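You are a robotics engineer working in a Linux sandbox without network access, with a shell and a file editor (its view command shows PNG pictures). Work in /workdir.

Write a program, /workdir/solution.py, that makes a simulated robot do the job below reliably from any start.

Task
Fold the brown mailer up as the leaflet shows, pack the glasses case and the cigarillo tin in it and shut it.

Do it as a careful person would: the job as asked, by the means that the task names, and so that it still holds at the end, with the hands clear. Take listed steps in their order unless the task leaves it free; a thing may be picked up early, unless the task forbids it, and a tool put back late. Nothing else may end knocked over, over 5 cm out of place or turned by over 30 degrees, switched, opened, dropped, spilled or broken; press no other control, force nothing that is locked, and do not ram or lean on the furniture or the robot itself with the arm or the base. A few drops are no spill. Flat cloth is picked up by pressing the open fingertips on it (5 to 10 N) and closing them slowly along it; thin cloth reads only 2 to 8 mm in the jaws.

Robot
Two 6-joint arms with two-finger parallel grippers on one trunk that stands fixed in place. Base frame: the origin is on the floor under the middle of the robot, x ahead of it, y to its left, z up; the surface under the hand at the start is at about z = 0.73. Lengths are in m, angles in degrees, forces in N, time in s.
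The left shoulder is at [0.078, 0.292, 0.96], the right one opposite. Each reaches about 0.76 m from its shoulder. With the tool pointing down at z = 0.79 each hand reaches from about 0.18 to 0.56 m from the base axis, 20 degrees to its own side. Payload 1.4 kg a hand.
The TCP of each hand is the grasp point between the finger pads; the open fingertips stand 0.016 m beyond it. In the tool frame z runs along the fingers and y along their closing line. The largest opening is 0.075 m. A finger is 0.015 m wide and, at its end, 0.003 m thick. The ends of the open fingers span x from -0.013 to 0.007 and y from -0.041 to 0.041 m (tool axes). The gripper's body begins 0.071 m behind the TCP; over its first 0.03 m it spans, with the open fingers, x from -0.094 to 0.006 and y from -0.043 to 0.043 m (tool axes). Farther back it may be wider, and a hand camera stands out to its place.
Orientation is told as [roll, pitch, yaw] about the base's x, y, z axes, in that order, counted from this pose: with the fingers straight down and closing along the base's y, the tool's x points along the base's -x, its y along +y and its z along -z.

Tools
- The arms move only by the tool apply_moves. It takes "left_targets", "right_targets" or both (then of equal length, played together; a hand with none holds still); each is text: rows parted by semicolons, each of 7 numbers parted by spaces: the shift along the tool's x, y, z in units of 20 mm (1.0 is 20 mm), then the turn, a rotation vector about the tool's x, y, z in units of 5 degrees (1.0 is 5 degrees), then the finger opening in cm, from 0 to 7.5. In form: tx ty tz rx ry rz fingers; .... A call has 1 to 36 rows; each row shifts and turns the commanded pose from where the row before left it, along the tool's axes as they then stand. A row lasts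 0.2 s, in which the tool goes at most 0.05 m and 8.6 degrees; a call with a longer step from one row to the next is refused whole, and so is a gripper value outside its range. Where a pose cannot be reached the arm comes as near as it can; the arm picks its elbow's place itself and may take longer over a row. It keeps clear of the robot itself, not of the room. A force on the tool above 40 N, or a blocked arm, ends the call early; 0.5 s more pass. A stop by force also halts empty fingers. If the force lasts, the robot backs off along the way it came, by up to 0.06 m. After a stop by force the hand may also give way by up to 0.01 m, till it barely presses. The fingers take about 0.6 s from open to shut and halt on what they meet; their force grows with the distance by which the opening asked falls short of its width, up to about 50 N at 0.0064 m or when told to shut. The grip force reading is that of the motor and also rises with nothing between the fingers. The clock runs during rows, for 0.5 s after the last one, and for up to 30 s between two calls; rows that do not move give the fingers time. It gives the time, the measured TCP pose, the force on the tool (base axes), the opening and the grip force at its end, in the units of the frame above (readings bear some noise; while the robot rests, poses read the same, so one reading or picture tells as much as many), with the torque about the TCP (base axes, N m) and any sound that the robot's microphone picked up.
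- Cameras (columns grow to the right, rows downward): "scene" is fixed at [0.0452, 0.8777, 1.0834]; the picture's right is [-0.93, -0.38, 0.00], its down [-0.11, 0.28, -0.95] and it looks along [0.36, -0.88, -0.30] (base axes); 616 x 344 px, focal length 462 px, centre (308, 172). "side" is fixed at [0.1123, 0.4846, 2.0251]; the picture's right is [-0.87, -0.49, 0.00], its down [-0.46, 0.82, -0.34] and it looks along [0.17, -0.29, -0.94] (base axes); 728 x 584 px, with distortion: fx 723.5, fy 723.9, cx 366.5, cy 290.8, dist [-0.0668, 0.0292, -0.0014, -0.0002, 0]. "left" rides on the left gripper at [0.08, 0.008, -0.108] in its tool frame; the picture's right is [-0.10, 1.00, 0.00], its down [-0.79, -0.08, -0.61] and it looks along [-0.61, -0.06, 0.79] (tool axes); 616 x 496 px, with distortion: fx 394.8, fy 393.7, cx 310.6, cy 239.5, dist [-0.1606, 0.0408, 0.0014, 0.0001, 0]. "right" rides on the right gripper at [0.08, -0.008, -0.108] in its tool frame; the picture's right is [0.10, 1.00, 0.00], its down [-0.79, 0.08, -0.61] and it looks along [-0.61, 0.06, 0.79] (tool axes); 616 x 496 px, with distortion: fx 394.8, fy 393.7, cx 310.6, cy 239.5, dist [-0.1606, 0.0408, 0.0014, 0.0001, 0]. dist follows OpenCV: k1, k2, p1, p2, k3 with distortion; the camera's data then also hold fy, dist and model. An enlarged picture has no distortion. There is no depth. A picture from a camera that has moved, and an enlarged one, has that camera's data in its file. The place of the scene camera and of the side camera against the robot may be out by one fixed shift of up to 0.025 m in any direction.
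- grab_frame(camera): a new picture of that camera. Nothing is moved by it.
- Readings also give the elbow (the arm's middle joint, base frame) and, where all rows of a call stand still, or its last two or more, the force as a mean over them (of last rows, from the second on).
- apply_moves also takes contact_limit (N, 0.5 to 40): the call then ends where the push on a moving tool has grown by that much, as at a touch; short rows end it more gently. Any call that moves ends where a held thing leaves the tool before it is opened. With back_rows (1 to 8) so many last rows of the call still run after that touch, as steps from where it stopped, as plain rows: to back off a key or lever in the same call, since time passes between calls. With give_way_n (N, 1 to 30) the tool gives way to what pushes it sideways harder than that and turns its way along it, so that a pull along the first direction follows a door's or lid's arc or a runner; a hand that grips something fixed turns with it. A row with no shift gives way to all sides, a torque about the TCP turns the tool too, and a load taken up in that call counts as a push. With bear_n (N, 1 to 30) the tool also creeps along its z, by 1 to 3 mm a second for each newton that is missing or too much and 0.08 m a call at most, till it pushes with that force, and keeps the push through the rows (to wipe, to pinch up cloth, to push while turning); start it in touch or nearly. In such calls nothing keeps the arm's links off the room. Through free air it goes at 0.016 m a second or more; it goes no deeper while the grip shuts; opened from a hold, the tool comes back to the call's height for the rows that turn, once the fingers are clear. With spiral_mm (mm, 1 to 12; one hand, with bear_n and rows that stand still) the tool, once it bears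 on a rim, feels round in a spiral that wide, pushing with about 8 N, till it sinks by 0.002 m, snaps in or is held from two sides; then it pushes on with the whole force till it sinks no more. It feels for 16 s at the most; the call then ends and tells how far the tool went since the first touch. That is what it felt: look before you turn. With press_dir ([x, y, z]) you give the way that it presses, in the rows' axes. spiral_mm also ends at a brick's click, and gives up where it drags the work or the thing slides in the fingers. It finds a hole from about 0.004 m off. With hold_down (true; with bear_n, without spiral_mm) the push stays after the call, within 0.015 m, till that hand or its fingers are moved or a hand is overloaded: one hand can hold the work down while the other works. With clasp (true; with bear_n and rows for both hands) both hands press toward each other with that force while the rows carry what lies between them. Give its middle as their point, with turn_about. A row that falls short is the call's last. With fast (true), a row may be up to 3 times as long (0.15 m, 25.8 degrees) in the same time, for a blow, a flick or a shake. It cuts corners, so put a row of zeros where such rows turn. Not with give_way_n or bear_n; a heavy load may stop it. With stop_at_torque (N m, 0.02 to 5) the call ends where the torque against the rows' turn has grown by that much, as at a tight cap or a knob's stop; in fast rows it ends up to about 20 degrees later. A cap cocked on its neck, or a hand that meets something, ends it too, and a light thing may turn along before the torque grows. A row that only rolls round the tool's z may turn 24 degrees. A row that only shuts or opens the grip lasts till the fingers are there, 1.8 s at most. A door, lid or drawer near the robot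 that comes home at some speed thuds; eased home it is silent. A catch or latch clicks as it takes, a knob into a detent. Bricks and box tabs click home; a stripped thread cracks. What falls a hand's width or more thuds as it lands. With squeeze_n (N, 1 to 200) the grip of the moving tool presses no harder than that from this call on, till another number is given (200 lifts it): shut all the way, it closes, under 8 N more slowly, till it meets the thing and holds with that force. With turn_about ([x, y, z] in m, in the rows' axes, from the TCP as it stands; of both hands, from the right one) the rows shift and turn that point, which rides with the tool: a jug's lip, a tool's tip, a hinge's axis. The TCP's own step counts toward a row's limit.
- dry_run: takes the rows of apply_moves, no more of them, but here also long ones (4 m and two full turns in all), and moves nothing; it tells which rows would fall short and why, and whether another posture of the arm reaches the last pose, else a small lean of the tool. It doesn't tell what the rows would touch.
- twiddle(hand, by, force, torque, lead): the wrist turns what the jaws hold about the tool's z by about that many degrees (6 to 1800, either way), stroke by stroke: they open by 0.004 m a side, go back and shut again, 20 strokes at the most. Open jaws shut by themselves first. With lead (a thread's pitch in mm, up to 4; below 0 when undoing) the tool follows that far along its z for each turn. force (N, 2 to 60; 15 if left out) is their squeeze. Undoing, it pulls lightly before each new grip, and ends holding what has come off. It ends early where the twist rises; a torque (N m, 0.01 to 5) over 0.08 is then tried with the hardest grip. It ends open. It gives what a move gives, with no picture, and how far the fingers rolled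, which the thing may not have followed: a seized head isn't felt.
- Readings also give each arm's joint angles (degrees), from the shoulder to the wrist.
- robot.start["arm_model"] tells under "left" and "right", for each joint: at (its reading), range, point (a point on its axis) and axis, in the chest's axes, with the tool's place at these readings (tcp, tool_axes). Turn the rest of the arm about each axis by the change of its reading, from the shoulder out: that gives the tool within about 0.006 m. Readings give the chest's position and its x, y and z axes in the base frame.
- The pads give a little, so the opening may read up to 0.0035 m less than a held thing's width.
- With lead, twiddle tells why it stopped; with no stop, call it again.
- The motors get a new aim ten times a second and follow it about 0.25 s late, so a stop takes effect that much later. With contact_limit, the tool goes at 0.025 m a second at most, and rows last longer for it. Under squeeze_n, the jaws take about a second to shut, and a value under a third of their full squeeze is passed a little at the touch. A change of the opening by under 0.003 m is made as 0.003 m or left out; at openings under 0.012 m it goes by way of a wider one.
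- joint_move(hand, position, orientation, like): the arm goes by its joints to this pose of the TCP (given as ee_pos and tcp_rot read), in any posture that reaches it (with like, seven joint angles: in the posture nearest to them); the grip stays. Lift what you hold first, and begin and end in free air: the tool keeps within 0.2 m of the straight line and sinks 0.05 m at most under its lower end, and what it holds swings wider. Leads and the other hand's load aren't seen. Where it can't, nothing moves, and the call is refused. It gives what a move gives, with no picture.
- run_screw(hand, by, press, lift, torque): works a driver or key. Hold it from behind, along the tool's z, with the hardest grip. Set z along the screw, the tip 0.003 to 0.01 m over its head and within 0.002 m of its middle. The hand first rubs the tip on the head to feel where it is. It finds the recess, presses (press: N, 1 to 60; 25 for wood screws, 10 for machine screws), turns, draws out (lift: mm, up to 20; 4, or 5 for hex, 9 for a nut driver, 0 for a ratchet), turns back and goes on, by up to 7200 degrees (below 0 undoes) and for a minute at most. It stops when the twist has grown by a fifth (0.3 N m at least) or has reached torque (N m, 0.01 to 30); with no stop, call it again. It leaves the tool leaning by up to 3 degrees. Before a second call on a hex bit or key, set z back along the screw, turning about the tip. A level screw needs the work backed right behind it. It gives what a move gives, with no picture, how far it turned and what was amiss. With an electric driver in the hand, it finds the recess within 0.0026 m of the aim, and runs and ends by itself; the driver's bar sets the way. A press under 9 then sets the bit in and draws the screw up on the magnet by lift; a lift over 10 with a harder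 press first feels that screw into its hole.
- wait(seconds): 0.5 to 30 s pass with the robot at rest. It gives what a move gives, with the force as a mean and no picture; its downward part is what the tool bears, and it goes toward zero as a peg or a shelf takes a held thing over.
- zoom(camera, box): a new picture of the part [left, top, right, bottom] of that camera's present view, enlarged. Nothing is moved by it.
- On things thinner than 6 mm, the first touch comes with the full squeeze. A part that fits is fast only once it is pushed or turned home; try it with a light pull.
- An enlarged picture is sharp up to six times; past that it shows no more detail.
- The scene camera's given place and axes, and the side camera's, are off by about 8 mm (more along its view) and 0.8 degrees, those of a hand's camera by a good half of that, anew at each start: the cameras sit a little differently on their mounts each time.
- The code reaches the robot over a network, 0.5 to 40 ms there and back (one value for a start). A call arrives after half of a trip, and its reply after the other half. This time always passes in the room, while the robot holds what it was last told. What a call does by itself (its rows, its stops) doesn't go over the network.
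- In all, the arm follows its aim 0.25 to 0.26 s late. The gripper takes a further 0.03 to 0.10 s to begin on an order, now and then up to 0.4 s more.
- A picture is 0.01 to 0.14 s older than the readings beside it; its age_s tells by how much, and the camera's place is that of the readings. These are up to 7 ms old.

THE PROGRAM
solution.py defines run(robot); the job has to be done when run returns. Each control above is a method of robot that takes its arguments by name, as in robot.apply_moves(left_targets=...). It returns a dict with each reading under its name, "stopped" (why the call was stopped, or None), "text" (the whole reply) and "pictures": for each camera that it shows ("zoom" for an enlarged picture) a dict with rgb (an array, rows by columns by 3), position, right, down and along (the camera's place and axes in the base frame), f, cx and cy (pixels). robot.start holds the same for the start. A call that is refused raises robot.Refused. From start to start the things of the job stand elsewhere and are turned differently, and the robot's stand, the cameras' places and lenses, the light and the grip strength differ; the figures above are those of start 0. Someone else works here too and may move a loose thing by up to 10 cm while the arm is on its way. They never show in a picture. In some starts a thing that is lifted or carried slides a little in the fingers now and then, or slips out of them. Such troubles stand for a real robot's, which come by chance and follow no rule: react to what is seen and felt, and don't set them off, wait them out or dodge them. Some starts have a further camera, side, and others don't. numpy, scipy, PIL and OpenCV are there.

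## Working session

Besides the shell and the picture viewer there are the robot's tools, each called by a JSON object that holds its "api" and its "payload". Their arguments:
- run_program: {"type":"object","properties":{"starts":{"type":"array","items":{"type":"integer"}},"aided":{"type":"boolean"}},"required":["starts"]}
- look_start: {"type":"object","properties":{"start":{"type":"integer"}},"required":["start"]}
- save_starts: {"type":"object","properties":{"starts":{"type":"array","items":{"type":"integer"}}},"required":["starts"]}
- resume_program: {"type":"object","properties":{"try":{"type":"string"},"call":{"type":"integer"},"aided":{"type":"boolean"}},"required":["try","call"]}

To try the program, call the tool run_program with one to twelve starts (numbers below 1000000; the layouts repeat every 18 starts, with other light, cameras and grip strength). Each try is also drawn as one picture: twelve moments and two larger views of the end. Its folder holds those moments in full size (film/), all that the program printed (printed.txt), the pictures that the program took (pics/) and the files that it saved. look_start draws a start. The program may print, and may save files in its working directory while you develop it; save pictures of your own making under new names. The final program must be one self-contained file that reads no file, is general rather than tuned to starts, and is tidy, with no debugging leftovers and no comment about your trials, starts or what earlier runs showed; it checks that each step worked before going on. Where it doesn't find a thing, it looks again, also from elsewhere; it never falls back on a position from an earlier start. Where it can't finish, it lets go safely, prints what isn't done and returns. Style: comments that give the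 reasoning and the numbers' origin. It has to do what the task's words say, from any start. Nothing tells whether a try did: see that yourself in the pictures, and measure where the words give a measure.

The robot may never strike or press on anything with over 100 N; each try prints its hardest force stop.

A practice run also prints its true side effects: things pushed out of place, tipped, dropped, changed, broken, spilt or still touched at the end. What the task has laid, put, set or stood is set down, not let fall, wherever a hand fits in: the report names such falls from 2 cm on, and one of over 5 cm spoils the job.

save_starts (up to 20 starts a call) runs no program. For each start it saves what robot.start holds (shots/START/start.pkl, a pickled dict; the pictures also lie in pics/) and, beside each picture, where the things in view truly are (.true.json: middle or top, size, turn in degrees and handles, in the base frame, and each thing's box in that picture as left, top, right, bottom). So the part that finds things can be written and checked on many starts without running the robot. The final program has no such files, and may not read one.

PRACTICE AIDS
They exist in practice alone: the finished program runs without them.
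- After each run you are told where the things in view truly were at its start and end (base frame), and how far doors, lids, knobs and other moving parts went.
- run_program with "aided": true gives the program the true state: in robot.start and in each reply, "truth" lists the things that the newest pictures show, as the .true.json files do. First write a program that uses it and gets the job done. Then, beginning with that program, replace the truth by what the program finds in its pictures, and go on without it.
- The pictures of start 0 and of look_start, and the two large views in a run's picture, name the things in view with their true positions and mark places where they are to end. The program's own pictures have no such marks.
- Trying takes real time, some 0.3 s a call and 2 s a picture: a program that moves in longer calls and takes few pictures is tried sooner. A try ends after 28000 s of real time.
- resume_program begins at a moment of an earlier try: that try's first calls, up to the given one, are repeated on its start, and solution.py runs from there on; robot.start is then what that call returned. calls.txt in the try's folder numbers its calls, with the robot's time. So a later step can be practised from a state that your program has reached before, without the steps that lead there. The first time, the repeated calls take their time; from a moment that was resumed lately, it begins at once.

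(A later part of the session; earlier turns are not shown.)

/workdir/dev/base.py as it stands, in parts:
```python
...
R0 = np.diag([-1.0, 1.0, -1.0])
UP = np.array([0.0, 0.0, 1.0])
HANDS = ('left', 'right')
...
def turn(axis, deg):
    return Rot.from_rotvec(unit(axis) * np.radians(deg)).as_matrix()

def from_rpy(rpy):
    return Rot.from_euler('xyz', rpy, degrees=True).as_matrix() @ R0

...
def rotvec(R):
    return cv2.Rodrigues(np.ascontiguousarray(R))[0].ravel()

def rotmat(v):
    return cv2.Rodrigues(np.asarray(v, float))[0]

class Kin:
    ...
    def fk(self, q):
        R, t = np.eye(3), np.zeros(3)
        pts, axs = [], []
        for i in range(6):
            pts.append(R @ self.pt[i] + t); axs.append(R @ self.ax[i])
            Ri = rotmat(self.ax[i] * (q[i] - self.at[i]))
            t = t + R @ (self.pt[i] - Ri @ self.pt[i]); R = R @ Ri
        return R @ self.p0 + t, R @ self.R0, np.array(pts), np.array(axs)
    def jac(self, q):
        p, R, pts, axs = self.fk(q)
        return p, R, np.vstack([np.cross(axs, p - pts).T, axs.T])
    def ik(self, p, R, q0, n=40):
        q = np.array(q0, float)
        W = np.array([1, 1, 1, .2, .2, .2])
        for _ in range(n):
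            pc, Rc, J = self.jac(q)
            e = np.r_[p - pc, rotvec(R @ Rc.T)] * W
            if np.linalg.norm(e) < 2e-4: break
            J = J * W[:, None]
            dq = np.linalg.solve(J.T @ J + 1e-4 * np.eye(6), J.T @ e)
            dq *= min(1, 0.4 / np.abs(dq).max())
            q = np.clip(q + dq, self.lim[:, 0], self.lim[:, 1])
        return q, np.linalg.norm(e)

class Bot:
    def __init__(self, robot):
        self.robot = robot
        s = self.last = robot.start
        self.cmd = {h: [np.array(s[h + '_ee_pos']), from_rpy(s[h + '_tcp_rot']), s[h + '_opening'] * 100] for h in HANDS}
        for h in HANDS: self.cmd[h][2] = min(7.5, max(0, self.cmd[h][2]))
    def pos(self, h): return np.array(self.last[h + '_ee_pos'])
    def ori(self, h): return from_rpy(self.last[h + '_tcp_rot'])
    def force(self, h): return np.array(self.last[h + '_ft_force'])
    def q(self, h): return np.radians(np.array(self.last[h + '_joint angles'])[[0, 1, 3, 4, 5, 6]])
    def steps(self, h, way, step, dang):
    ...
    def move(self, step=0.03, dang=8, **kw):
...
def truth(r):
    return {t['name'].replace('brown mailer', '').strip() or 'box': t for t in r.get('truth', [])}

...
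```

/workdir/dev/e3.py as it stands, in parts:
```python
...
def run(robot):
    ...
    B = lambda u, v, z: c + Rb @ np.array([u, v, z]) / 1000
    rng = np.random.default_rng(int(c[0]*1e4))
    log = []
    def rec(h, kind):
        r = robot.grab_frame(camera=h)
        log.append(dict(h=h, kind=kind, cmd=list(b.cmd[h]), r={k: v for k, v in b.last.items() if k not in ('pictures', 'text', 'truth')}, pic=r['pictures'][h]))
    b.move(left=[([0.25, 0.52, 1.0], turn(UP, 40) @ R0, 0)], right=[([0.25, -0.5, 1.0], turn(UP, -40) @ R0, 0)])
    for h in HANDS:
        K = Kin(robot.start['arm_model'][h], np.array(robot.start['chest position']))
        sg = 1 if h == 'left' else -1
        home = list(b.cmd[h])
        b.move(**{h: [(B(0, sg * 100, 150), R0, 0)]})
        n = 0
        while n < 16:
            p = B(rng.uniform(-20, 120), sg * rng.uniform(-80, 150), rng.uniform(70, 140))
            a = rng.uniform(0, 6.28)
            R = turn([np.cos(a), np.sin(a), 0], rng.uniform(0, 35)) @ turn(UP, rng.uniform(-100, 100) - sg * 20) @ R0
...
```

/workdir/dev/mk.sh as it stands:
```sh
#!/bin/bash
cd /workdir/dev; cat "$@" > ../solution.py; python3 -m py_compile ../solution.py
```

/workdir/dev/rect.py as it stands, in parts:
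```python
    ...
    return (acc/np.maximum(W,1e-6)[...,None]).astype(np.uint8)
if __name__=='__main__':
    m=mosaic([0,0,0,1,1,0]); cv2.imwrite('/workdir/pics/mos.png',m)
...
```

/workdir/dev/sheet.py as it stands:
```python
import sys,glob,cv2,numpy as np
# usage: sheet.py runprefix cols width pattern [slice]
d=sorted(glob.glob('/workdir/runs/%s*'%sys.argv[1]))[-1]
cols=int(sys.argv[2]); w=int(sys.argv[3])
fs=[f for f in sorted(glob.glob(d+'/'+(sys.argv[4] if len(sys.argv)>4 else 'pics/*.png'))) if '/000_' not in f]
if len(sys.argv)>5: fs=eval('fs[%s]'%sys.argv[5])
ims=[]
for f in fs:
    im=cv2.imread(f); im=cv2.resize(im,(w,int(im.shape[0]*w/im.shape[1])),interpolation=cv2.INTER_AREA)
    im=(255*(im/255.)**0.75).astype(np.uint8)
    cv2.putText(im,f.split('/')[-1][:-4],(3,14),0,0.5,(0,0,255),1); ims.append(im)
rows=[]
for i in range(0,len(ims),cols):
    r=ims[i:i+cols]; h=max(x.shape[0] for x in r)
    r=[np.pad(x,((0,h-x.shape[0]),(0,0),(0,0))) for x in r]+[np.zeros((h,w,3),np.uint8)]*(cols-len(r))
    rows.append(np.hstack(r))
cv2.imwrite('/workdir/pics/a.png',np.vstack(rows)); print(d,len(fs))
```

{"api": "run_program", "payload": {"starts": [11,2], "aided": true}}

```text
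start 11: the program ran to its end; ended at 98 s after 101 calls; force stops 0; side effects: none; picture: runs/006_start11/film.png
truly, at the start (base frame, m): brown mailer middle [0.306, 0.027, 0.731], turned -104.0 degrees; glasses case middle [0.404, -0.417, 0.748], turned -29.0 degrees; brown mailer inside top [0.31, 0.026, 0.733], turned -104.0 degrees; cigarillo tin middle [0.446, -0.34, 0.747], turned -29.0 degrees; grey parts board middle [0.424, -0.38, 0.734], turned -29.0 degrees; brown mailer front wall middle [0.216, 0.049, 0.731], turned to 0.0 degrees (shut 90.0, open 0.0); brown mailer back wall middle [0.397, 0.005, 0.731], turned to -0.0 degrees (shut 90.0, open 0.0); brown mailer right inner wall middle [0.258, -0.174, 0.731], turned to 0.0 degrees (shut 90.0, open 0.0); brown mailer left outer wall middle [0.338, 0.156, 0.731], turned to -0.0 degrees (shut 90.0, open 0.0); brown mailer left front ear middle [0.246, 0.166, 0.731], turned to -0.0 degrees (shut 90.0, open 0.0); brown mailer right outer wall middle [0.275, -0.102, 0.731], turned to -0.0 degrees (shut 90.0, open 0.0); brown mailer right front ear middle [0.189, -0.069, 0.731], turned to -0.0 degrees (shut 90.0, open 0.0); brown mailer right back ear middle [0.367, -0.113, 0.731], turned to 0.0 degrees (shut 90.0, open 0.0); brown mailer right wall top middle [0.266, -0.138, 0.731], turned to 0.0 degrees (shut 90.0, open 0.0); brown mailer left wall top middle [0.347, 0.192, 0.731], turned to 0.0 degrees (shut 90.0, open 0.0); brown mailer left back ear middle [0.424, 0.123, 0.731], turned to 0.0 degrees (shut 90.0, open 0.0)
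truly, at the end (base frame, m): brown mailer middle [0.306, 0.027, 0.731], turned -104.0 degrees; glasses case middle [0.404, -0.417, 0.748], turned -29.0 degrees; brown mailer inside top [0.31, 0.026, 0.733], turned -104.0 degrees; cigarillo tin middle [0.446, -0.34, 0.747], turned -29.0 degrees; grey parts board middle [0.424, -0.38, 0.734], turned -29.0 degrees; yellow napkin middle [0.487, 0.692, 0.753], its own corners [[0.474, 0.702, 0.737], [0.523, 0.627, 0.735], [0.492, 0.656, 0.776], [0.5, 0.744, 0.735]], 15% lying open; brown mailer left inner wall middle [0.355, 0.228, 0.731], turned to 0.0 degrees (shut 90.0, open 0.0); white linen tub middle [0.5, 0.695, 0.745], turned -90.0 degrees; brown mailer left wall top middle [0.347, 0.192, 0.731], turned to 0.0 degrees (shut 90.0, open 0.0); brown mailer right inner wall middle [0.258, -0.174, 0.731], turned to 0.0 degrees (shut 90.0, open 0.0); brown mailer left front ear middle [0.246, 0.166, 0.731], turned to -0.0 degrees (shut 90.0, open 0.0); brown mailer left outer wall middle [0.338, 0.156, 0.731], turned to -0.0 degrees (shut 90.0, open 0.0); brown mailer right wall top middle [0.266, -0.138, 0.731], turned to 0.0 degrees (shut 90.0, open 0.0)
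truly, parts that move: brown mailer front wall turns from 90 (shut) to 0 (open) degrees: 0 at the start, 0 to 0 on the way, 0 at the end; brown mailer back wall turns from 90 (shut) to 0 (open) degrees: -0 at the start, -0 to -0 on the way, -0 at the end; brown mailer right inner wall turns from 90 (shut) to 0 (open) degrees: 0 at the start, 0 to 0 on the way, 0 at the end; brown mailer left outer wall turns from 90 (shut) to 0 (open) degrees: -0 at the start, -0 to -0 on the way, -0 at the end; brown mailer left front ear turns from 90 (shut) to 0 (open) degrees: -0 at the start, -0 to -0 on the way, -0 at the end; brown mailer right outer wall turns from 90 (shut) to 0 (open) degrees: -0 at the start, -0 to -0 on the way, -0 at the end; brown mailer right front ear turns from 90 (shut) to 0 (open) degrees: -0 at the start, -0 to -0 on the way, -0 at the end; brown mailer right back ear turns from 90 (shut) to 0 (open) degrees: 0 at the start, 0 to 0 on the way, 0 at the end

start 2: the program ran to its end; ended at 106 s after 101 calls; force stops 0; side effects: none; picture: runs/006_start2/film.png
truly, at the start (base frame, m): brown mailer middle [0.346, 0.14, 0.731], turned -106.0 degrees; glasses case middle [0.405, -0.208, 0.748], turned -117.0 degrees; brown mailer inside top [0.35, 0.138, 0.733], turned -106.0 degrees; cigarillo tin middle [0.483, -0.248, 0.747], turned -117.0 degrees; brown mailer left outer wall middle [0.383, 0.267, 0.731], turned to -0.0 degrees (shut 90.0, open 0.0); brown mailer front wall middle [0.257, 0.165, 0.731], turned to 0.0 degrees (shut 90.0, open 0.0); brown mailer left front ear middle [0.291, 0.281, 0.731], turned to -0.0 degrees (shut 90.0, open 0.0); brown mailer back wall middle [0.435, 0.114, 0.731], turned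 to -0.0 degrees (shut 90.0, open 0.0); brown mailer left wall top middle [0.393, 0.303, 0.731], turned to 0.0 degrees (shut 90.0, open 0.0); brown mailer left back ear middle [0.468, 0.231, 0.731], turned to 0.0 degrees (shut 90.0, open 0.0); brown mailer left inner wall middle [0.403, 0.338, 0.731], turned to 0.0 degrees (shut 90.0, open 0.0); brown mailer right outer wall middle [0.309, 0.012, 0.731], turned to -0.0 degrees (shut 90.0, open 0.0); brown mailer right front ear middle [0.224, 0.048, 0.731], turned to -0.0 degrees (shut 90.0, open 0.0); brown mailer right back ear middle [0.4, -0.002, 0.731], turned to 0.0 degrees (shut 90.0, open 0.0); brown mailer lid middle [0.523, 0.088, 0.731], turned to -0.0 degrees (shut 90.0, open 0.0); brown mailer left lid wing middle [0.554, 0.196, 0.731], turned to 0.0 degrees (shut 90.0, open 0.0)
truly, at the end (base frame, m): brown mailer middle [0.346, 0.14, 0.731], turned -106.0 degrees; glasses case middle [0.405, -0.208, 0.748], turned -117.0 degrees; brown mailer inside top [0.35, 0.138, 0.733], turned -106.0 degrees; cigarillo tin middle [0.483, -0.248, 0.747], turned -117.0 degrees; brown mailer left inner wall middle [0.403, 0.338, 0.731], turned to 0.0 degrees (shut 90.0, open 0.0); brown mailer left front ear middle [0.291, 0.281, 0.731], turned to -0.0 degrees (shut 90.0, open 0.0); brown mailer left wall top middle [0.393, 0.303, 0.731], turned to 0.0 degrees (shut 90.0, open 0.0); brown mailer left outer wall middle [0.383, 0.267, 0.731], turned to -0.0 degrees (shut 90.0, open 0.0); grey parts board middle [0.443, -0.228, 0.734], turned -117.0 degrees; brown mailer front wall middle [0.257, 0.165, 0.731], turned to 0.0 degrees (shut 90.0, open 0.0)
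truly, parts that move: brown mailer left outer wall turns from 90 (shut) to 0 (open) degrees: -0 at the start, -0 to -0 on the way, -0 at the end; brown mailer front wall turns from 90 (shut) to 0 (open) degrees: 0 at the start, 0 to 0 on the way, 0 at the end; brown mailer left front ear turns from 90 (shut) to 0 (open) degrees: -0 at the start, -0 to -0 on the way, -0 at the end; brown mailer back wall turns from 90 (shut) to 0 (open) degrees: -0 at the start, -0 to -0 on the way, -0 at the end; brown mailer left wall top turns from 90 (shut) to 0 (open) degrees: 0 at the start, 0 to 0 on the way, 0 at the end; brown mailer left back ear turns from 90 (shut) to 0 (open) degrees: 0 at the start, 0 to 0 on the way, 0 at the end; brown mailer left inner wall turns from 90 (shut) to 0 (open) degrees: 0 at the start, 0 to 0 on the way, 0 at the end; brown mailer right outer wall turns from 90 (shut) to 0 (open) degrees: -0 at the start, -0 to -0 on the way, -0 at the end
```

```bash
cd /workdir; ls runs/006*; python3 dev/sheet.py 006 6 280 'pics/*.png' '::2'
```

```text
runs/006_start11:
calls.txt
film
film.png
log.pkl
pics
printed.txt
solution.py

runs/006_start2:
calls.txt
film
film.png
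log.pkl
pics
printed.txt
solution.py
/workdir/runs/006_start2 24
```

View /workdir/pics/a.png

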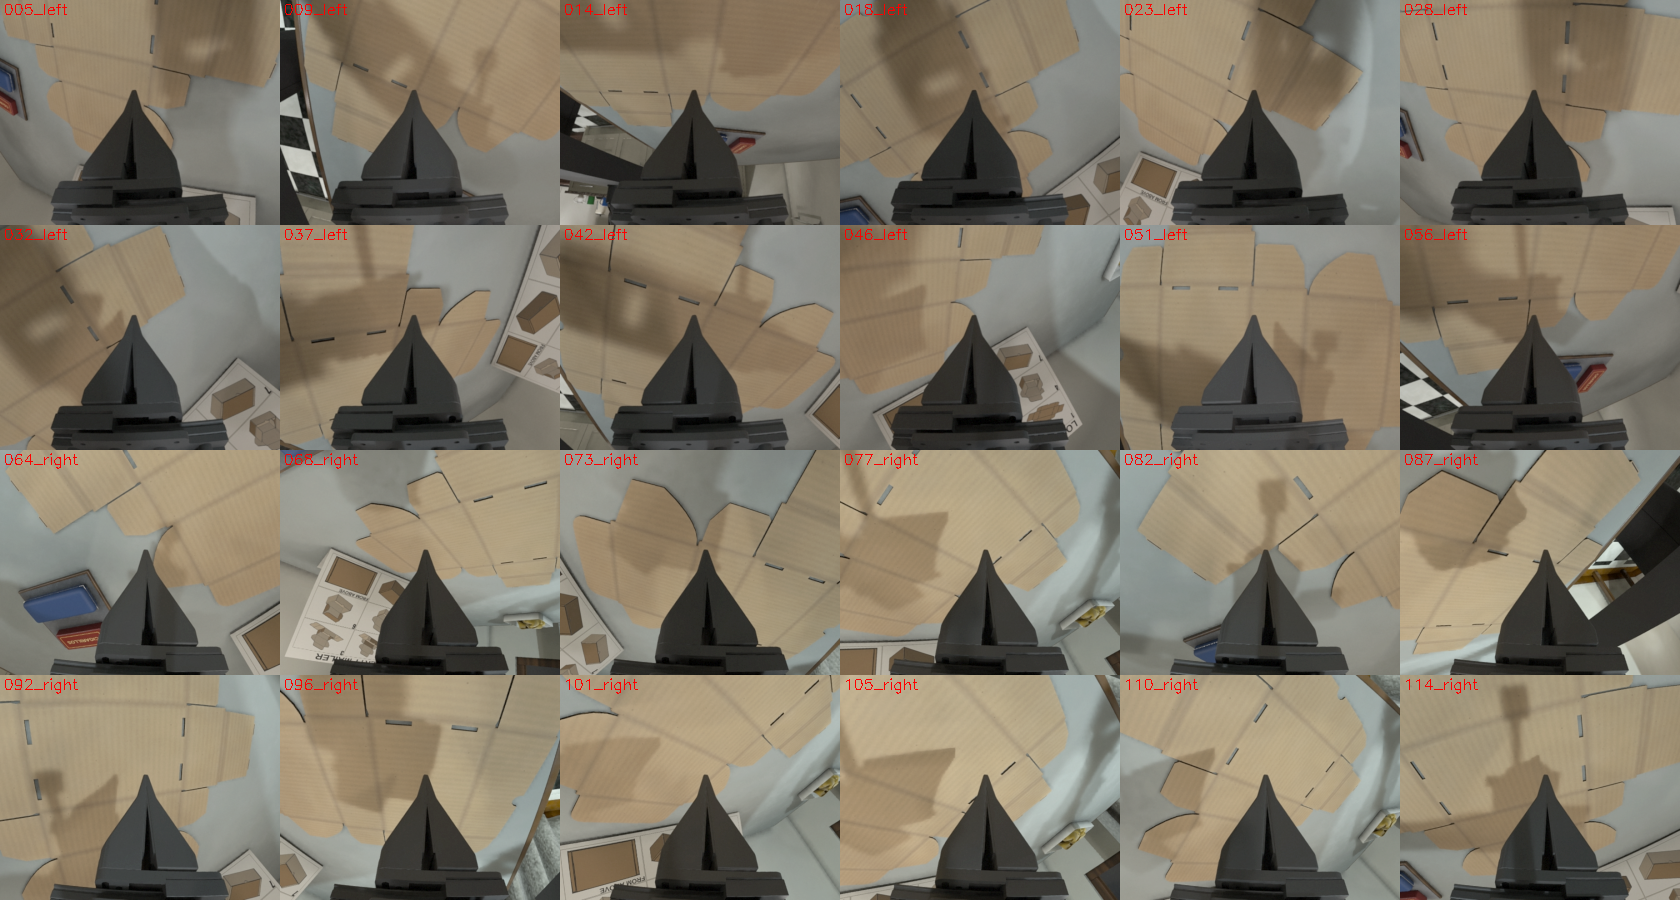

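```bash
cd /workdir/dev; cat > vis.py <<'E'

# ---- mailer model (mm, flat blank frame: u toward the lid, v to the left)
def _mirror(half):
    return half + [(u, -v) for u, v in half[::-1]]

def _blank():
    P = {}
    P['base'] = (None, None, None, [(-59, -98), (59, -98), (59, 98), (-59, 98)])
    P['front'] = ('base', (-59, 0), (0, 1), _mirror([(-116, 0.1), (-118.5, 7), (-127, 11), (-127, 95), (-59, 95)]))
    P['back'] = ('base', (59, 0), (0, -1), _mirror([(127, 95), (59, 95)]))
    P['lid'] = ('back', (127, 0), (0, -1), _mirror([(241.5, 87.5), (127, 87.5)]))
    P['flap'] = ('lid', (241.5, 0), (0, -1), _mirror([(302.5, 60), (300.5, 69.5), (296, 76), (289, 80.5), (281, 82), (241.5, 82)]))
    ear = [(62.3, 95), (62.3, 145.3), (66, 149.3), (108.7, 149.3), (122.7, 124.5), (124.5, 95)]
    for n, s in (('L', 1), ('R', -1)):
        def add(name, parent, v, pts):
            P[name + n] = (parent, (0, s * v), (s, 0), [(a, s * b) for a, b in pts])
        add('fear', 'front', 95, [(-u, v) for u, v in ear])
        add('bear', 'back', 95, ear)
        add('outer', 'base', 98.2, [(59, 98.2), (60.5, 104), (60.5, 166.3), (-60.5, 166.3), (-60.5, 104), (-59, 98.2)])
        add('top', 'outer' + n, 166.3, [(56.2, 166.3), (56, 173), (-56, 173), (-56.2, 166.3)])
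        add('inner', 'top' + n, 173, [(56, 173), (53, 238.3), (-53, 238.3), (-56, 173)])
        add('wing', 'lid', 87.5, [(129.8, 87.5), (131.2, 97), (135, 106), (141, 115), (151.4, 126), (164.8, 136.7), (178, 145.3), (213.5, 145.3), (234.6, 87.5)])
    out = {}
    for name, (parent, at, axis, pts) in P.items():
        pts = np.array(pts, float) / 1000
        if np.sum(pts[:, 0] * np.roll(pts[:, 1], -1) - pts[:, 1] * np.roll(pts[:, 0], -1)) < 0:
            pts = pts[::-1]
        out[name] = dict(parent=parent, poly=pts, at=None if at is None else np.array([*at, 0]) / 1000,
                         axis=None if axis is None else np.array([*axis, 0.0]))
    return out

PANELS = _blank()
NAMES = list(PANELS)
HALF = 0.0015
TABLE = 0.73

def inside(poly, p):
    a, b = poly, np.roll(poly, -1, 0)
    x, y = p[:, :1], p[:, 1:2]
    cross = ((a[:, 1] > y) != (b[:, 1] > y)) & (x < a[:, 0] + (y - a[:, 1]) * (b[:, 0] - a[:, 0]) / (b[:, 1] - a[:, 1] + 1e-12))
    return cross.sum(1) % 2 == 1

def _edge_points(gap=0.004):
    pts, tan, idx, cut = [], [], [], []
    for i, name in enumerate(NAMES):
        loops = [PANELS[name]['poly']]
        if name == 'base':
            for su in (1, -1):
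                for sv in (1, -1):
                    u, v = sorted([su * 0.0185, su * 0.0435]), sorted([sv * 0.089, sv * 0.094])
                    loops.append(np.array([(u[0], v[0]), (u[0], v[1]), (u[1], v[1]), (u[1], v[0])]))
        for k, loop in enumerate(loops):
            for a, b in zip(loop, np.roll(loop, -1, 0)):
                length = np.linalg.norm(b - a)
                if length < 0.0045: continue
                n = max(1, int(length / gap))
                t = (b - a) / length
                p = a + np.outer((np.arange(n) + 0.5) / n, b - a)
                beyond = p + 0.0008 * np.array([t[1], -t[0]])
                free = np.ones(n, bool)
                if k == 0:
                    for o in NAMES: free &= ~inside(PANELS[o]['poly'], beyond)
                pts += list(p); tan += [t] * n; idx += [i] * n; cut += list(free)
    z = np.zeros((len(pts), 1))
    return np.hstack([pts, z]), np.hstack([tan, z]), np.array(idx), np.array(cut)

EDGE_P, EDGE_T, EDGE_I, EDGE_CUT = _edge_points()

def fold(ang):
    """Rotation and shift of every panel from the flat blank's frame to the box frame (mid-plane at z=0)."""
    Rs, ts = {}, {}
    for name, p in PANELS.items():
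        if p['parent'] is None:
            Rs[name], ts[name] = np.eye(3), np.array([0, 0, HALF])
        else:
            H = rotmat(p['axis'] * np.radians(ang.get(name, 0.0)))
            Rp = Rs[p['parent']]
            Rs[name], ts[name] = Rp @ H, ts[p['parent']] + Rp @ (p['at'] - H @ p['at'])
    return np.array([Rs[n] for n in NAMES]), np.array([ts[n] for n in NAMES])

class View:
    def __init__(self, pic):
        self.rgb = pic['rgb']
        u, _, vt = np.linalg.svd(np.array([pic['right'], pic['down'], pic['along']], float).T)
        self.R, self.p = u @ vt, np.array(pic['position'], float)
        self.f = np.array([pic['f'], pic.get('fy', pic['f'])], float)
        self.c = np.array([pic['cx'], pic['cy']], float)
        self.dist = np.array(pic.get('dist', np.zeros(5)), float)
        self.size = np.array(self.rgb.shape[1::-1])
        im = cv2.GaussianBlur(self.rgb.astype(np.float32), (0, 0), 0.7)
        self.im = im
        self.warm = (im[..., 0] - im[..., 2]) / (im[..., 0] + im[..., 2] + 25)
    def pix(self, C):
        """Pixels of points in the camera's frame."""
        xy = C[..., :2] / np.maximum(C[..., 2:], 1e-3)
        x, y = xy[..., 0], xy[..., 1]
        r2 = np.minimum(x * x + y * y, 1.6)
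        k1, k2, p1, p2, k3 = self.dist
        g = 1 + r2 * (k1 + r2 * (k2 + r2 * k3))
        d = np.stack([x * g + 2 * p1 * x * y + p2 * (r2 + 2 * x * x), y * g + p1 * (r2 + 2 * y * y) + 2 * p2 * x * y], -1)
        return d * self.f + self.c - 0.5
    def project(self, P):
        return self.pix((np.asarray(P) - self.p) @ self.R)
    def rays(self, px):
        K = np.array([[self.f[0], 0, self.c[0] - 0.5], [0, self.f[1], self.c[1] - 0.5], [0, 0, 1]])
        xy = cv2.undistortPointsIter(np.asarray(px, float).reshape(-1, 1, 2), K, self.dist, None, None, (3, 20, 1e-6))[:, 0]
        return np.hstack([xy, np.ones((len(xy), 1))]) @ self.R.T
    def on_plane(self, px, z):
        d = self.rays(px)
        return self.p + d * ((z - self.p[2]) / d[:, 2:])
    def sample(self, img, px):
        px = px.astype(np.float32)
        return cv2.remap(img, px[..., 0], px[..., 1], cv2.INTER_LINEAR, borderMode=cv2.BORDER_REPLICATE)
E
cat > pnp.py <<'E'
exec(open('/workdir/dev/base.py').read()); exec(open('/workdir/dev/vis.py').read())
import pickle,glob,sys
def own_mask(v):
    g=v.im.sum(-1)/3
    m=((g<75)&(v.warm<0.12)).astype(np.uint8)
    m=cv2.morphologyEx(m,cv2.MORPH_OPEN,np.ones((9,9),np.uint8))
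    return cv2.dilate(m,np.ones((9,9),np.uint8)).astype(np.float32)
def pnp(v,Rb,c,piv,x0=None):
    sel=EDGE_CUT
    P=(EDGE_P[sel]+[0,0,0.003])@Rb.T+c; T=EDGE_T[sel]@Rb.T
    N=np.cross(T,UP)
    R0_,p0=v.R.copy(),v.p.copy()
    m=own_mask(v)
    x=np.zeros(6) if x0 is None else x0.copy(); sig=np.array([.01]*3+[.06]*3)
    def cam(x):
        D=rotmat(x[3:]); return D@R0_, piv+D@(p0-piv)+x[:3]
    def pr(x,P):
        R,p=cam(x); return v.pix((P-p)@R)
    for rng_ in (40,30,20,12,8,5,4,3):
        a=pr(x,P); t=pr(x,P+1e-4*T)-a; t/=np.linalg.norm(t,axis=1)[:,None]+1e-12
        n=np.stack([t[:,1],-t[:,0]],1); n*=np.sign(np.sum(n*(pr(x,P+1e-4*N)-a),1))[:,None]
        R,p=cam(x)
        ok=(a>5).all(1)&(a<v.size-5).all(1)&(((P-p)@R)[:,2]>0.03)
        s=np.arange(-rng_-2,rng_+2.1,1.0)
        px=a[:,None]+s[None,:,None]*n[:,None]
        k=v.sample(v.warm,px); mm=v.sample(m,px)
        g=(k[:,:-4]+k[:,1:-3]*1.5-k[:,3:-1]*1.5-k[:,4:])/2.5; g[mm[:,2:-2]>0]=0
        gw=g*np.exp(-0.5*(s[2:-2]/rng_)**2)
        j=np.clip(gw.argmax(1),1,g.shape[1]-2); i=np.arange(len(j))
        den=g[i,j-1]-2*g[i,j]+g[i,j+1]
        d=s[2:-2][j]+np.clip(0.5*(g[i,j-1]-g[i,j+1])/np.minimum(den,-1e-6),-1,1)
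        ok&=g[i,j]>0.04
        tgt=a+d[:,None]*n
        for it in range(4):
            b=pr(x,P); r=np.sum((tgt-b)*n,1)
            J=np.stack([np.sum((pr(x+1e-5*e,P)-b)*n,1)/1e-5 for e in np.eye(6)],1)
            sc=max(0.7,rng_/4)
            w=ok/(1+(r/sc)**2)**2/sc**2/4
            H=J.T@(J*w[:,None])+np.diag(1/sig**2)
            x=x+np.linalg.solve(H,J.T@(w*r)-x/sig**2)
    good=ok&(abs(r)<1.5)
    return x,np.sqrt(np.diag(np.linalg.inv(H))),good.sum(),ok.sum(),np.std(r[good]),pr(x,P),good
def boxpose(start):
    T=truth(start); c=np.array(T['box']['centre']); a=np.radians(T['box']['yaw']+90)
    m={'front wall':(-93,0),'back wall':(93,0),'left outer wall':(0,132.5),'right outer wall':(0,-132.5),'left inner wall':(0,206.6),'right inner wall':(0,-206.6),'left wall top':(0,169.9),'right wall top':(0,-169.9),'lid':(184.2,0),'box':(0,0),'left front ear':(-91.6,121.3),'right front ear':(-91.6,-121.3),'left back ear':(91.6,121.3),'right back ear':(91.6,-121.3)}
    A=np.array([complex(*m[k])/1000 for k in m if k in T]); Bq=np.array([complex(*T[k]['centre'][:2]) for k in m if k in T])
    r=np.sum((Bq-Bq.mean())*np.conj(A-A.mean())); r/=abs(r); t=Bq.mean()-r*A.mean()
    return turn(UP,np.degrees(np.angle(r))),np.array([t.real,t.imag,0.73])
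if __name__=='__main__':
  np.set_printoptions(precision=1,suppress=True,linewidth=200)
  for f in sorted(glob.glob('/workdir/runs/%s*/log.pkl'%sys.argv[1])):
    D=pickle.load(open(f,'rb')); Rb,c=boxpose(D['start']); out=[]; prev={}
    for e in D['log']:
        h=e['h']; v=View(e['pic']); piv=np.array(e['r'][h+'_ee_pos'])
        best=None
        for x0 in [np.zeros(6)]+([prev[h]] if h in prev else [])+[np.r_[0,0,0,a] for a in np.vstack([np.eye(3),-np.eye(3)])*0.06]:
            res=pnp(v,Rb,c,piv,x0)
            if best is None or res[2]>best[2]: best=res
        x,sd,ng,no,rms,px,good=best; prev[h]=x
        out.append(dict(h=h,x=x,sd=sd,ng=ng,no=no,cmd=e['cmd'],r=e['r'],kind=e['kind']))
        Rm=from_rpy(e['r'][h+'_tcp_rot'])
        if len(sys.argv)>2: print(h[0],e['kind'][0],'true-read',x[:3]*1000,np.degrees(x[3:]),'sd',sd[:3]*1000,ng,no,'%.2f'%rms,'| read-cmd',(piv-e['cmd'][0])*1000,np.degrees(rotvec(Rm@e['cmd'][1].T)))
    pickle.dump(dict(out=out,start=D['start']),open(f.replace('log.pkl','fit.pkl'),'wb'))
E
time python3 pnp.py 006_start2 v
```

```text
l l true-read [ 1.4  3.1 -3. ] [3.4 1.2 0.4] sd [0.4 0.3 0.6] 215 232 0.43 | read-cmd [ 4.   2.7 -1.8] [ 2.5 -1.4  1.3]
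l l true-read [10.7  5.5  1.9] [ 2.8 -0.4  0.4] sd [0.8 0.6 0.3] 164 187 0.30 | read-cmd [-1.5 -2.   4.4] [-1.6 -0.1  1.4]
l s true-read [12.6  7.8  2.2] [ 3.  -0.6  0.3] sd [0.8 0.6 0.3] 161 183 0.31 | read-cmd [0.2 3.6 5.2] [-0.8 -0.  -0.4]
l l true-read [3.8 3.8 1.5] [2.7 1.3 1.2] sd [0.2 0.2 0.3] 232 255 0.49 | read-cmd [-8.   0.8 -5.6] [0.9 2.5 1.4]
l j true-read [ 9.   5.  -2.4] [3.4 0.7 1. ] sd [0.9 1.  0.7] 170 174 0.36 | read-cmd [9.5 6.9 2.8] [ 2.2 -2.8  2.2]
l s true-read [ 6.   1.8 -3. ] [3.1 1.2 0.3] sd [1.  1.1 0.5] 145 148 0.26 | read-cmd [-1.  -1.2 -0.2] [1.  0.3 0.2]
l l true-read [7.  6.6 3.1] [ 2.5  0.  -0. ] sd [0.4 0.4 0.3] 246 262 0.56 | read-cmd [ 0.8 -0.3  1.2] [-1.8 -0.5 -1.7]
l l true-read [-1.   5.5 -3.5] [ 2.3  2.3 -0. ] sd [0.3 0.3 0.4] 156 194 0.40 | read-cmd [-4.5  3.9 -5.5] [ 1.3  1.7 -1.6]
l s true-read [-1.1  2.  -3.4] [2.3 2.  0.2] sd [0.4 0.4 0.4] 179 216 0.49 | read-cmd [-4.7 -0.1 -9.2] [0.4 1.2 0.2]
l l true-read [6.9 2.7 0.5] [2.8 0.8 1.1] sd [0.2 0.2 0.4] 229 253 0.52 | read-cmd [-3.7  1.  -4.3] [-0.2  1.3  2.4]
l j true-read [ 2.1  7.6 -2.5] [ 3.   0.8 -0.9] sd [0.3 0.2 0.3] 234 270 0.50 | read-cmd [-0.1  7.1 -5.5] [ 0.9 -0.7 -4.2]
l s true-read [ 1.2  5.2 -4. ] [2.8 1.3 0. ] sd [0.3 0.3 0.3] 243 272 0.51 | read-cmd [ 2.7 -1.  -6.1] [ 0.7  0.3 -0.6]
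l l true-read [4.1 6.3 4.2] [ 2.  -0.8  0.5] sd [1.3 0.4 0.6] 122 146 0.49 | read-cmd [ 1.3 -6.2  6.8] [-2.5 -0.6  1.6]
l l true-read [ 3.9  2.7 -2.4] [2.1 1.7 2. ] sd [0.2 0.2 0.3] 221 251 0.50 | read-cmd [-7.3  3.8 -7.4] [1.  2.7 2.7]
l s true-read [ 4.6  0.9 -1.8] [1.9 1.5 1.6] sd [0.2 0.2 0.3] 206 239 0.50 | read-cmd [-4.9  1.6 -8.4] [0.4 1.  0.9]
l l true-read [-2.7  3.5 -1. ] [2.4 1.1 0.1] sd [0.3 0.3 0.6] 125 164 0.41 | read-cmd [-1.   2.1  2.1] [ 0.9 -0.7 -2.3]
l j true-read [6.4 4.6 2.3] [2.9 0.5 2. ] sd [0.2 0.2 0.3] 232 256 0.49 | read-cmd [-1.2  2.1  3.5] [ 0.3 -1.   4.5]
l s true-read [7.  1.8 1. ] [2.9 0.7 0.5] sd [0.2 0.2 0.3] 222 243 0.55 | read-cmd [ 1.5 -1.6 -7.1] [0.4 0.4 0.4]
l l true-read [5.1 6.7 4.9] [ 2.4 -0.2  0.2] sd [0.7 0.7 0.7] 142 156 0.33 | read-cmd [ 1.5 -1.7  0.7] [-1.4  0.2 -1.8]
l l true-read [12.7  1.5  6.2] [ 2.4 -1.2  0.4] sd [0.3 0.3 0.2] 168 194 0.41 | read-cmd [ 2.9 -0.3  8.9] [-0.9 -2.3  1.9]
l s true-read [13.6  1.3  6.1] [ 2.4 -0.8 -0.1] sd [0.3 0.3 0.2] 156 180 0.37 | read-cmd [ 6.1 -1.1 10.3] [-0.2 -1.  -0.6]
l l true-read [ 1.8 10.3 -7.4] [3.1 0.7 1. ] sd [0.3 0.3 0.3] 200 245 0.37 | read-cmd [-0.6  4.  -5.1] [ 1.   0.8 -0.7]
l j true-read [ 9.7  7.4 -0.9] [1.9 0.2 2.6] sd [0.7 0.5 0.6] 159 188 0.34 | read-cmd [-4.7 -0.8  0.7] [-2.6  1.   3.9]
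l s true-read [ 9.4  5.4 -0.6] [ 2.6 -0.   1. ] sd [0.8 0.6 0.6] 153 177 0.31 | read-cmd [-2.7 -1.8 -5.9] [-0.1  0.5  0.6]
r l true-read [-8.   3.  -5.6] [1.2 0.4 1.9] sd [0.4 0.8 0.4] 170 185 0.48 | read-cmd [-0.6 -1.2  6.2] [ 0.1 -1.8  2. ]
r l true-read [ -1.   -8.6 -10.3] [-1.5  1.6  1.2] sd [0.3 0.3 0.3] 287 323 0.44 | read-cmd [-5.9 -4.  -7.3] [-0.9  2.5 -2. ]
r s true-read [-0.8 -6.1 -9.5] [-1.5  1.2  1.9] sd [0.4 0.2 0.5] 285 313 0.46 | read-cmd [-4.2  0.1 -2.6] [-0.9  0.7 -0.6]
r l true-read [  2.8 -11.3 -12.2] [-1.3  1.2  1.7] sd [0.5 0.5 0.4] 184 199 0.42 | read-cmd [ 3.8  7.3 10. ] [ 2.6 -1.3  0.7]
r j true-read [  4.9 -10.3  -7.6] [-1.5  1.   0.7] sd [0.2 0.2 0.3] 240 255 0.45 | read-cmd [-4.6 -6.4 -8.5] [-1.8  1.2 -3.1]
r s true-read [ 5.1 -9.9 -7.7] [-1.5  1.   1.3] sd [0.2 0.2 0.2] 240 256 0.52 | read-cmd [ -4.1  -7.5 -11.4] [-2.1  1.6 -0.8]
r l true-read [ -1.5 -10.3 -11.5] [-1.3  1.   2.2] sd [0.3 0.3 0.3] 210 229 0.46 | read-cmd [  2.4 -10.7 -17.4] [-2.9  0.4  1.5]
r l true-read [-8.7  2.1 -7.2] [1.1 1.  2. ] sd [0.2 0.4 0.3] 146 178 0.43 | read-cmd [ -4.2   2.6 -11. ] [-0.2  1.1  2.2]
r s true-read [-8.2  2.7 -6.8] [1.1 1.  1.7] sd [0.2 0.4 0.3] 141 169 0.40 | read-cmd [-2.1  3.2  0.1] [0.  0.9 0.2]
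r l true-read [  8.1  -7.7 -11.6] [-1.1  0.1  1.2] sd [0.8 0.3 0.3] 216 242 0.51 | read-cmd [2.  0.  7.8] [ 0.9 -1.1 -1.6]
r j true-read [  4.4  -8.3 -14.1] [-0.7 -0.2  0.8] sd [0.2 0.2 0.3] 178 217 0.50 | read-cmd [  0.9 -16.3 -13.7] [-4.7  1.  -2.1]
r s true-read [  7.   -4.7 -12. ] [-0.  -0.6  1.3] sd [0.3 0.3 0.4] 179 214 0.46 | read-cmd [ 4.3 -1.9 -4.6] [ 0.1 -1.   0.3]
r l true-read [-6.2 -6.4 -8.9] [0.6 0.7 2.3] sd [0.4 0.3 0.3] 188 255 0.46 | read-cmd [ -4.4  -3.6 -13. ] [-0.6  1.4  2.1]
r l true-read [  2.4 -12.1 -11.1] [-1.5  1.3  0.8] sd [0.3 0.2 0.2] 174 210 0.43 | read-cmd [ -7.   -5.1 -10.8] [-1.7  2.5 -2.1]
r s true-read [  4.6 -11.9 -11.5] [-1.5  1.   1.2] sd [0.3 0.3 0.2] 167 198 0.45 | read-cmd [ -0.5  -3.3 -11.9] [-0.5  0.8  0.1]
r l true-read [  0.3  -9.1 -11.1] [-1.9  1.4  2.2] sd [0.2 0.2 0.3] 248 282 0.45 | read-cmd [ -7.5  -5.  -10.4] [-2.4  2.5  1.1]
r j true-read [ 2.1 -7.3 -9.4] [-1.2 -1.2  2.5] sd [0.2 0.3 0.4] 235 254 0.51 | read-cmd [15.1 -8.6  1.7] [-1.6 -5.6  1.1]
r s true-read [-3.1 -6.  -9.6] [-0.5  0.3  1.9] sd [0.3 0.5 0.5] 201 218 0.44 | read-cmd [ 5.6  0.7 10.4] [ 0.4 -2.4 -0.1]
r l true-read [ -3.1  -9.5 -12.6] [-0.9  0.7  2.1] sd [0.6 0.8 0.6] 191 202 0.46 | read-cmd [ -6.6  -1.5 -15.1] [-0.4  1.2  1.1]
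r l true-read [-5.3 -4.6 -9. ] [-0.3  0.5  1.8] sd [0.2 0.2 0.3] 287 325 0.45 | read-cmd [ 5.2  2.1 -8.6] [-1.1 -0.5 -0.6]
r s true-read [-4.7 -6.9 -8.8] [-0.3  0.7  1.7] sd [0.2 0.2 0.3] 292 334 0.43 | read-cmd [-0.3 -6.9 -8.9] [-2.1  1.4 -0.1]
r l true-read [ 4.6 -8.4 -9.3] [-1.   0.6  1.1] sd [0.3 0.2 0.4] 187 209 0.47 | read-cmd [ 2.  -0.6  8.3] [ 1.4  0.1 -1.6]
r j true-read [ -7.1  -4.  -11.5] [0.  1.1 2.7] sd [0.2 0.3 0.3] 201 269 0.40 | read-cmd [-1.4  2.1  9.9] [ 1.3 -0.5  4.1]
r s true-read [ -7.1  -1.8 -11.3] [0.2 1.1 2.1] sd [0.2 0.3 0.3] 191 264 0.39 | read-cmd [-4.8  8.  11.6] [ 2.4 -1.1  0.8]
real	0m12.206s
user	0m12.251s
sys	0m0.092s
```

```bash
cd /workdir/dev; python3 pnp.py 006_start11; cat > an1.py <<'E'
exec(open('/workdir/dev/base.py').read())
import pickle,glob,sys
np.set_printoptions(precision=2,suppress=True,linewidth=200)
for f in sorted(glob.glob('/workdir/runs/006*/fit.pkl')):
    D=pickle.load(open(f,'rb'))
    for h in HANDS:
        K=Kin(D['start']['arm_model'][h],np.array(D['start']['chest position']))
        rows=[];lags=[];fe=[]
        for e in D['out']:
            if e['h']!=h or e['ng']<100: continue
            q=np.radians(np.array(e['r'][h+'_joint angles'])[[0,1,3,4,5,6]])
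            p,R,J=K.jac(q); pm=np.array(e['r'][h+'_ee_pos']); Rm=from_rpy(e['r'][h+'_tcp_rot'])
            fe.append(np.r_[(pm-p)*1000,np.degrees(rotvec(Rm@R.T))])
            qm,_=K.ik(pm,Rm,q); qc,_=K.ik(e['cmd'][0],e['cmd'][1],q)
            lag=np.degrees(qm-qc); lags.append(lag)
            _,_,pts,axs=K.fk(q)
            g=np.array([0,0,-1.])
            com=p+R@[-0.044,0,-0.13]
            ms=[(1.0,com),(0.6,pts[3]),(0.6,(pts[2]+pts[3])/2),(1.0,(pts[1]+pts[2])/2)]
            tau=np.array([sum(m*9.8*np.cross(c-pts[i],g)@axs[i] for k,(m,c) in enumerate(ms) if (k==0 or (k<3 and i<3) or i<2)) for i in range(6)])
            rows.append((J,Rm,lag,tau,e['x'],e['sd'],q))
            if f.find('start2')>0 and h=='right': print(e['kind'],lag,tau)
        print(f[-20:],h,'fk err',np.abs(fe).max(0),'lag mean',np.mean(lags,0),'max',np.max(lags,0),'min',np.min(lags,0))
        for name in ('off','off+sag','off+sag+lag','all'):
            A=[];y=[]
            for J,Rm,lag,tau,x,sd,q in rows:
                cols=[J*np.pi/180]
                M=np.zeros((6,6)); M[:3,:3]=Rm/1000; M[3:,3:]=Rm*np.pi/180; cols.append(M)
                if 'sag' in name or name=='all': cols.append((J*tau*np.pi/180)[:,1:5])
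                if 'lag' in name or name=='all': cols.append(J*lag*np.pi/180)
                if name=='all': cols.append((J*np.tanh(tau/0.1)*np.pi/180)[:,3:5])
                w=np.array([1000]*3+[57.3*4]*3)
                A.append(np.hstack(cols)*w[:,None]); y.append(x*w)
            A=np.vstack(A);y=np.concatenate(y)
            c=np.linalg.solve(A.T@A+0.2*np.eye(A.shape[1]),A.T@y); r=(y-A@c).reshape(-1,6)
            print('  ',name,'res',r.std(0)/[1,1,1,4,4,4], c if name=='all' else '')
E
python3 an1.py
```

```text
/006_start11/fit.pkl left fk err [0.55 0.39 0.5  0.09 0.15 0.11] lag mean [ 0.02  0.36  0.02  0.04 -0.    0.41] max [0.55 1.77 1.44 2.58 3.14 4.44] min [-0.49 -1.68 -0.81 -2.99 -2.58 -2.21]
   off res [3.31 3.73 3.13 0.5  0.39 0.44] 
   off+sag res [3.1  3.66 1.91 0.49 0.46 0.43] 
   off+sag+lag res [3.03 3.7  1.62 0.5  0.37 0.22] 
   all res [2.98 3.69 1.62 0.46 0.38 0.22] [-1.23  5.22 -7.67  9.61  0.91 -1.77 -6.18  2.62 12.8   0.11 -0.23 -0.37 -0.2   0.28 -0.04 -5.69  0.35  0.11  0.03  0.11  0.17  0.16  0.06  0.92]
/006_start11/fit.pkl right fk err [0.48 0.45 0.62 0.1  0.11 0.11] lag mean [-0.09  0.48 -0.07  0.19  0.25 -0.32] max [0.4  2.1  1.34 2.63 3.17 3.64] min [-0.52 -1.44 -1.27 -2.28 -1.48 -4.58]
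   off res [1.35 1.79 0.89 0.34 0.39 0.41] 
   off+sag res [1.27 1.55 1.02 0.22 0.26 0.42] 
   off+sag+lag res [0.7  0.91 0.84 0.12 0.18 0.16] 
   all res [0.69 0.87 0.83 0.12 0.19 0.16] [-0.11  0.32 -1.12  0.48  0.01 -2.45 -8.11 -2.61  5.47  0.62 -0.14 -0.55  0.03  0.16  0.95  1.22  0.66  0.08  0.06  0.18  0.26  0.18 -0.04 -0.33]
s/006_start2/fit.pkl left fk err [0.54 0.43 0.52 0.09 0.1  0.1 ] lag mean [ 0.01 -0.04  0.15 -0.23  0.32  0.5 ] max [0.56 1.67 1.41 2.35 2.93 4.4 ] min [-0.53 -1.58 -1.13 -2.85 -2.27 -4.28]
   off res [2.58 2.77 1.49 0.32 0.39 0.53] 
   off+sag res [2.   2.66 0.81 0.31 0.38 0.52] 
   off+sag+lag res [1.49 2.15 0.75 0.21 0.33 0.19] 
   all res [1.46 2.15 0.76 0.21 0.32 0.19] [ 0.51  2.13 -2.48  2.15  2.41 -0.84  1.71  3.57  0.48  0.02  0.12 -1.89 -0.08  0.04  0.37  0.87  1.07  0.09  0.05  0.15  0.12  0.25  0.22 -0.16]
lin [ 0.28 -1.96  1.89 -1.27  1.06 -1.59] [ 0.   10.42  4.57 -0.11  0.04 -0.  ]
lin [-0.13  1.12 -0.59  2.19 -0.28  2.25] [ 0.    7.27  4.64  0.44 -0.05 -0.  ]
small [ 0.56  0.55 -0.46  1.21  0.61  0.96] [ 0.    7.31  4.67  0.47 -0.05 -0.  ]
lin [-0.03 -4.29  6.68 -5.39 -0.75 -0.55] [ 0.   11.63  5.03  0.37 -0.06 -0.  ]
joint [-0.06  1.63 -0.95  1.74  0.89  2.96] [ 0.   10.11  4.63  0.14 -0.04 -0.  ]
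small [-0.18  1.76 -0.46  1.32  0.45  0.55] [ 0.    9.99  4.52  0.14 -0.04 -0.  ]
lin [-0.52  2.35 -1.02  1.74  0.93 -2.46] [ 0.   10.52  4.89  0.27  0.08  0.  ]
lin [ 0.35  2.08 -0.57 -0.52 -0.63 -1.82] [ 0.    8.02  3.91  0.03 -0.    0.  ]
small [ 0.31  0.59 -1.01  1.09 -0.57  0.14] [ 0.    8.    3.89  0.05 -0.    0.  ]
lin [-0.1  -2.32  2.68 -1.92  0.55  1.48] [ 0.   10.96  4.79  0.1   0.05 -0.  ]
joint [-0.82  2.29 -0.38  1.29  2.34  2.04] [ 0.   10.15  4.23 -0.25  0.13  0.  ]
small [-0.26 -0.05  0.89 -1.39  0.78 -0.51] [ 0.   10.26  4.39 -0.17  0.14  0.  ]
lin [-0.14  2.31 -1.4   1.49 -1.01 -2.24] [ 0.   10.9   4.78  0.2   0.15  0.  ]
lin [-0.14  1.99 -1.07  1.91 -0.87  2.08] [ 0.   10.25  4.57  0.1  -0.01 -0.  ]
small [-0.32  1.07  0.8  -1.01 -0.5  -0.34] [ 0.   10.3   4.65  0.14 -0.01 -0.  ]
lin [ 0.13  1.63 -1.22  2.95 -0.53 -0.83] [ 0.    9.57  4.71  0.42 -0.03 -0.  ]
joint [-0.47 -1.33  1.14 -1.97  3.64 -3.52] [ 0.   10.65  4.94  0.43  0.11  0.  ]
small [ 0.01 -1.78  1.04 -1.31  1.05 -0.34] [ 0.   10.98  5.    0.42  0.13  0.  ]
lin [ 0.24  1.32  1.   -1.04 -0.92 -0.59] [ 0.   10.84  4.87  0.35  0.1   0.  ]
lin [ 0.16  1.74 -1.35 -0.29  1.3   0.51] [0.   9.24 4.62 0.22 0.14 0.  ]
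small [-0.44  1.66 -0.99  1.93  0.62 -0.48] [0.   9.05 4.48 0.18 0.14 0.  ]
lin [-0.56 -1.41  0.85 -0.52 -0.82  1.22] [ 0.   10.85  4.85  0.19  0.06 -0.  ]
joint [-0.04 -1.32  0.63 -0.74 -0.89 -4.06] [ 0.   11.47  4.86  0.17 -0.    0.  ]
small [ 0.71 -2.95  3.69 -2.74 -0.5  -0.11] [ 0.   11.65  4.83  0.19 -0.    0.  ]
s/006_start2/fit.pkl right fk err [0.72 0.55 0.57 0.08 0.15 0.1 ] lag mean [-0.06  0.28  0.41 -0.05  0.25 -0.22] max [0.71 2.35 6.68 2.95 3.64 2.96] min [-0.82 -4.29 -1.4  -5.39 -1.01 -4.06]
   off res [1.45 1.49 1.43 0.26 0.44 0.49] 
   off+sag res [1.35 1.48 1.37 0.23 0.4  0.49] 
   off+sag+lag res [0.91 1.29 1.15 0.12 0.18 0.19] 
   all res [0.95 1.16 1.14 0.13 0.17 0.18] [-0.43 -0.58  0.74 -0.02 -0.49 -2.26  5.93 -3.33  5.51  0.02  0.95  0.26  0.09 -0.15 -0.07 -0.11  0.4   0.13  0.21  0.2   0.13  0.27  0.34  0.21]
```

```bash
cd /workdir/dev
cat > e4.py <<'E'
import pickle
def run(robot):
    b = Bot(robot)
    K = {h: Kin(robot.start['arm_model'][h], np.array(robot.start['chest position'])) for h in HANDS}
    b.move(left=[([0.3, 0.3, 0.92], R0, 0)], right=[([0.45, -0.1, 0.92], turn([0,1,0],-20) @ R0, 0)])
    q0 = {h: K[h].ik(*b.cmd[h][:2], b.q(h))[0] for h in HANDS}
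    seq = [0, -2, -4, -5, -5] + list(np.arange(-4.5, 3.1, 0.5)) + [3, 3] + list(np.arange(2.5, -3.1, -0.5)) + [-3, 3, 3, 3, -3, -3, -3]
    log = []
    for a in seq:
        b.move(**{h: [K[h].fk(q0[h] + np.radians(a) * np.array([.5, 1, 1, 1, 1, 1]))[:2]] for h in HANDS})
        log.append([a] + [np.degrees(K[h].ik(b.pos(h), b.ori(h), b.q(h))[0] - q0[h]) for h in HANDS] + [b.force(h) for h in HANDS])
    pickle.dump(log, open('log.pkl', 'wb'))
E
sed -i 's/if np.linalg.norm(e) < 2e-4: break/if np.linalg.norm(e) < 3e-5: break/; s/1e-4 \* np.eye(6)/1e-5 * np.eye(6)/' base.py
./mk.sh base.py e4.py
```

```text
(no output)
```

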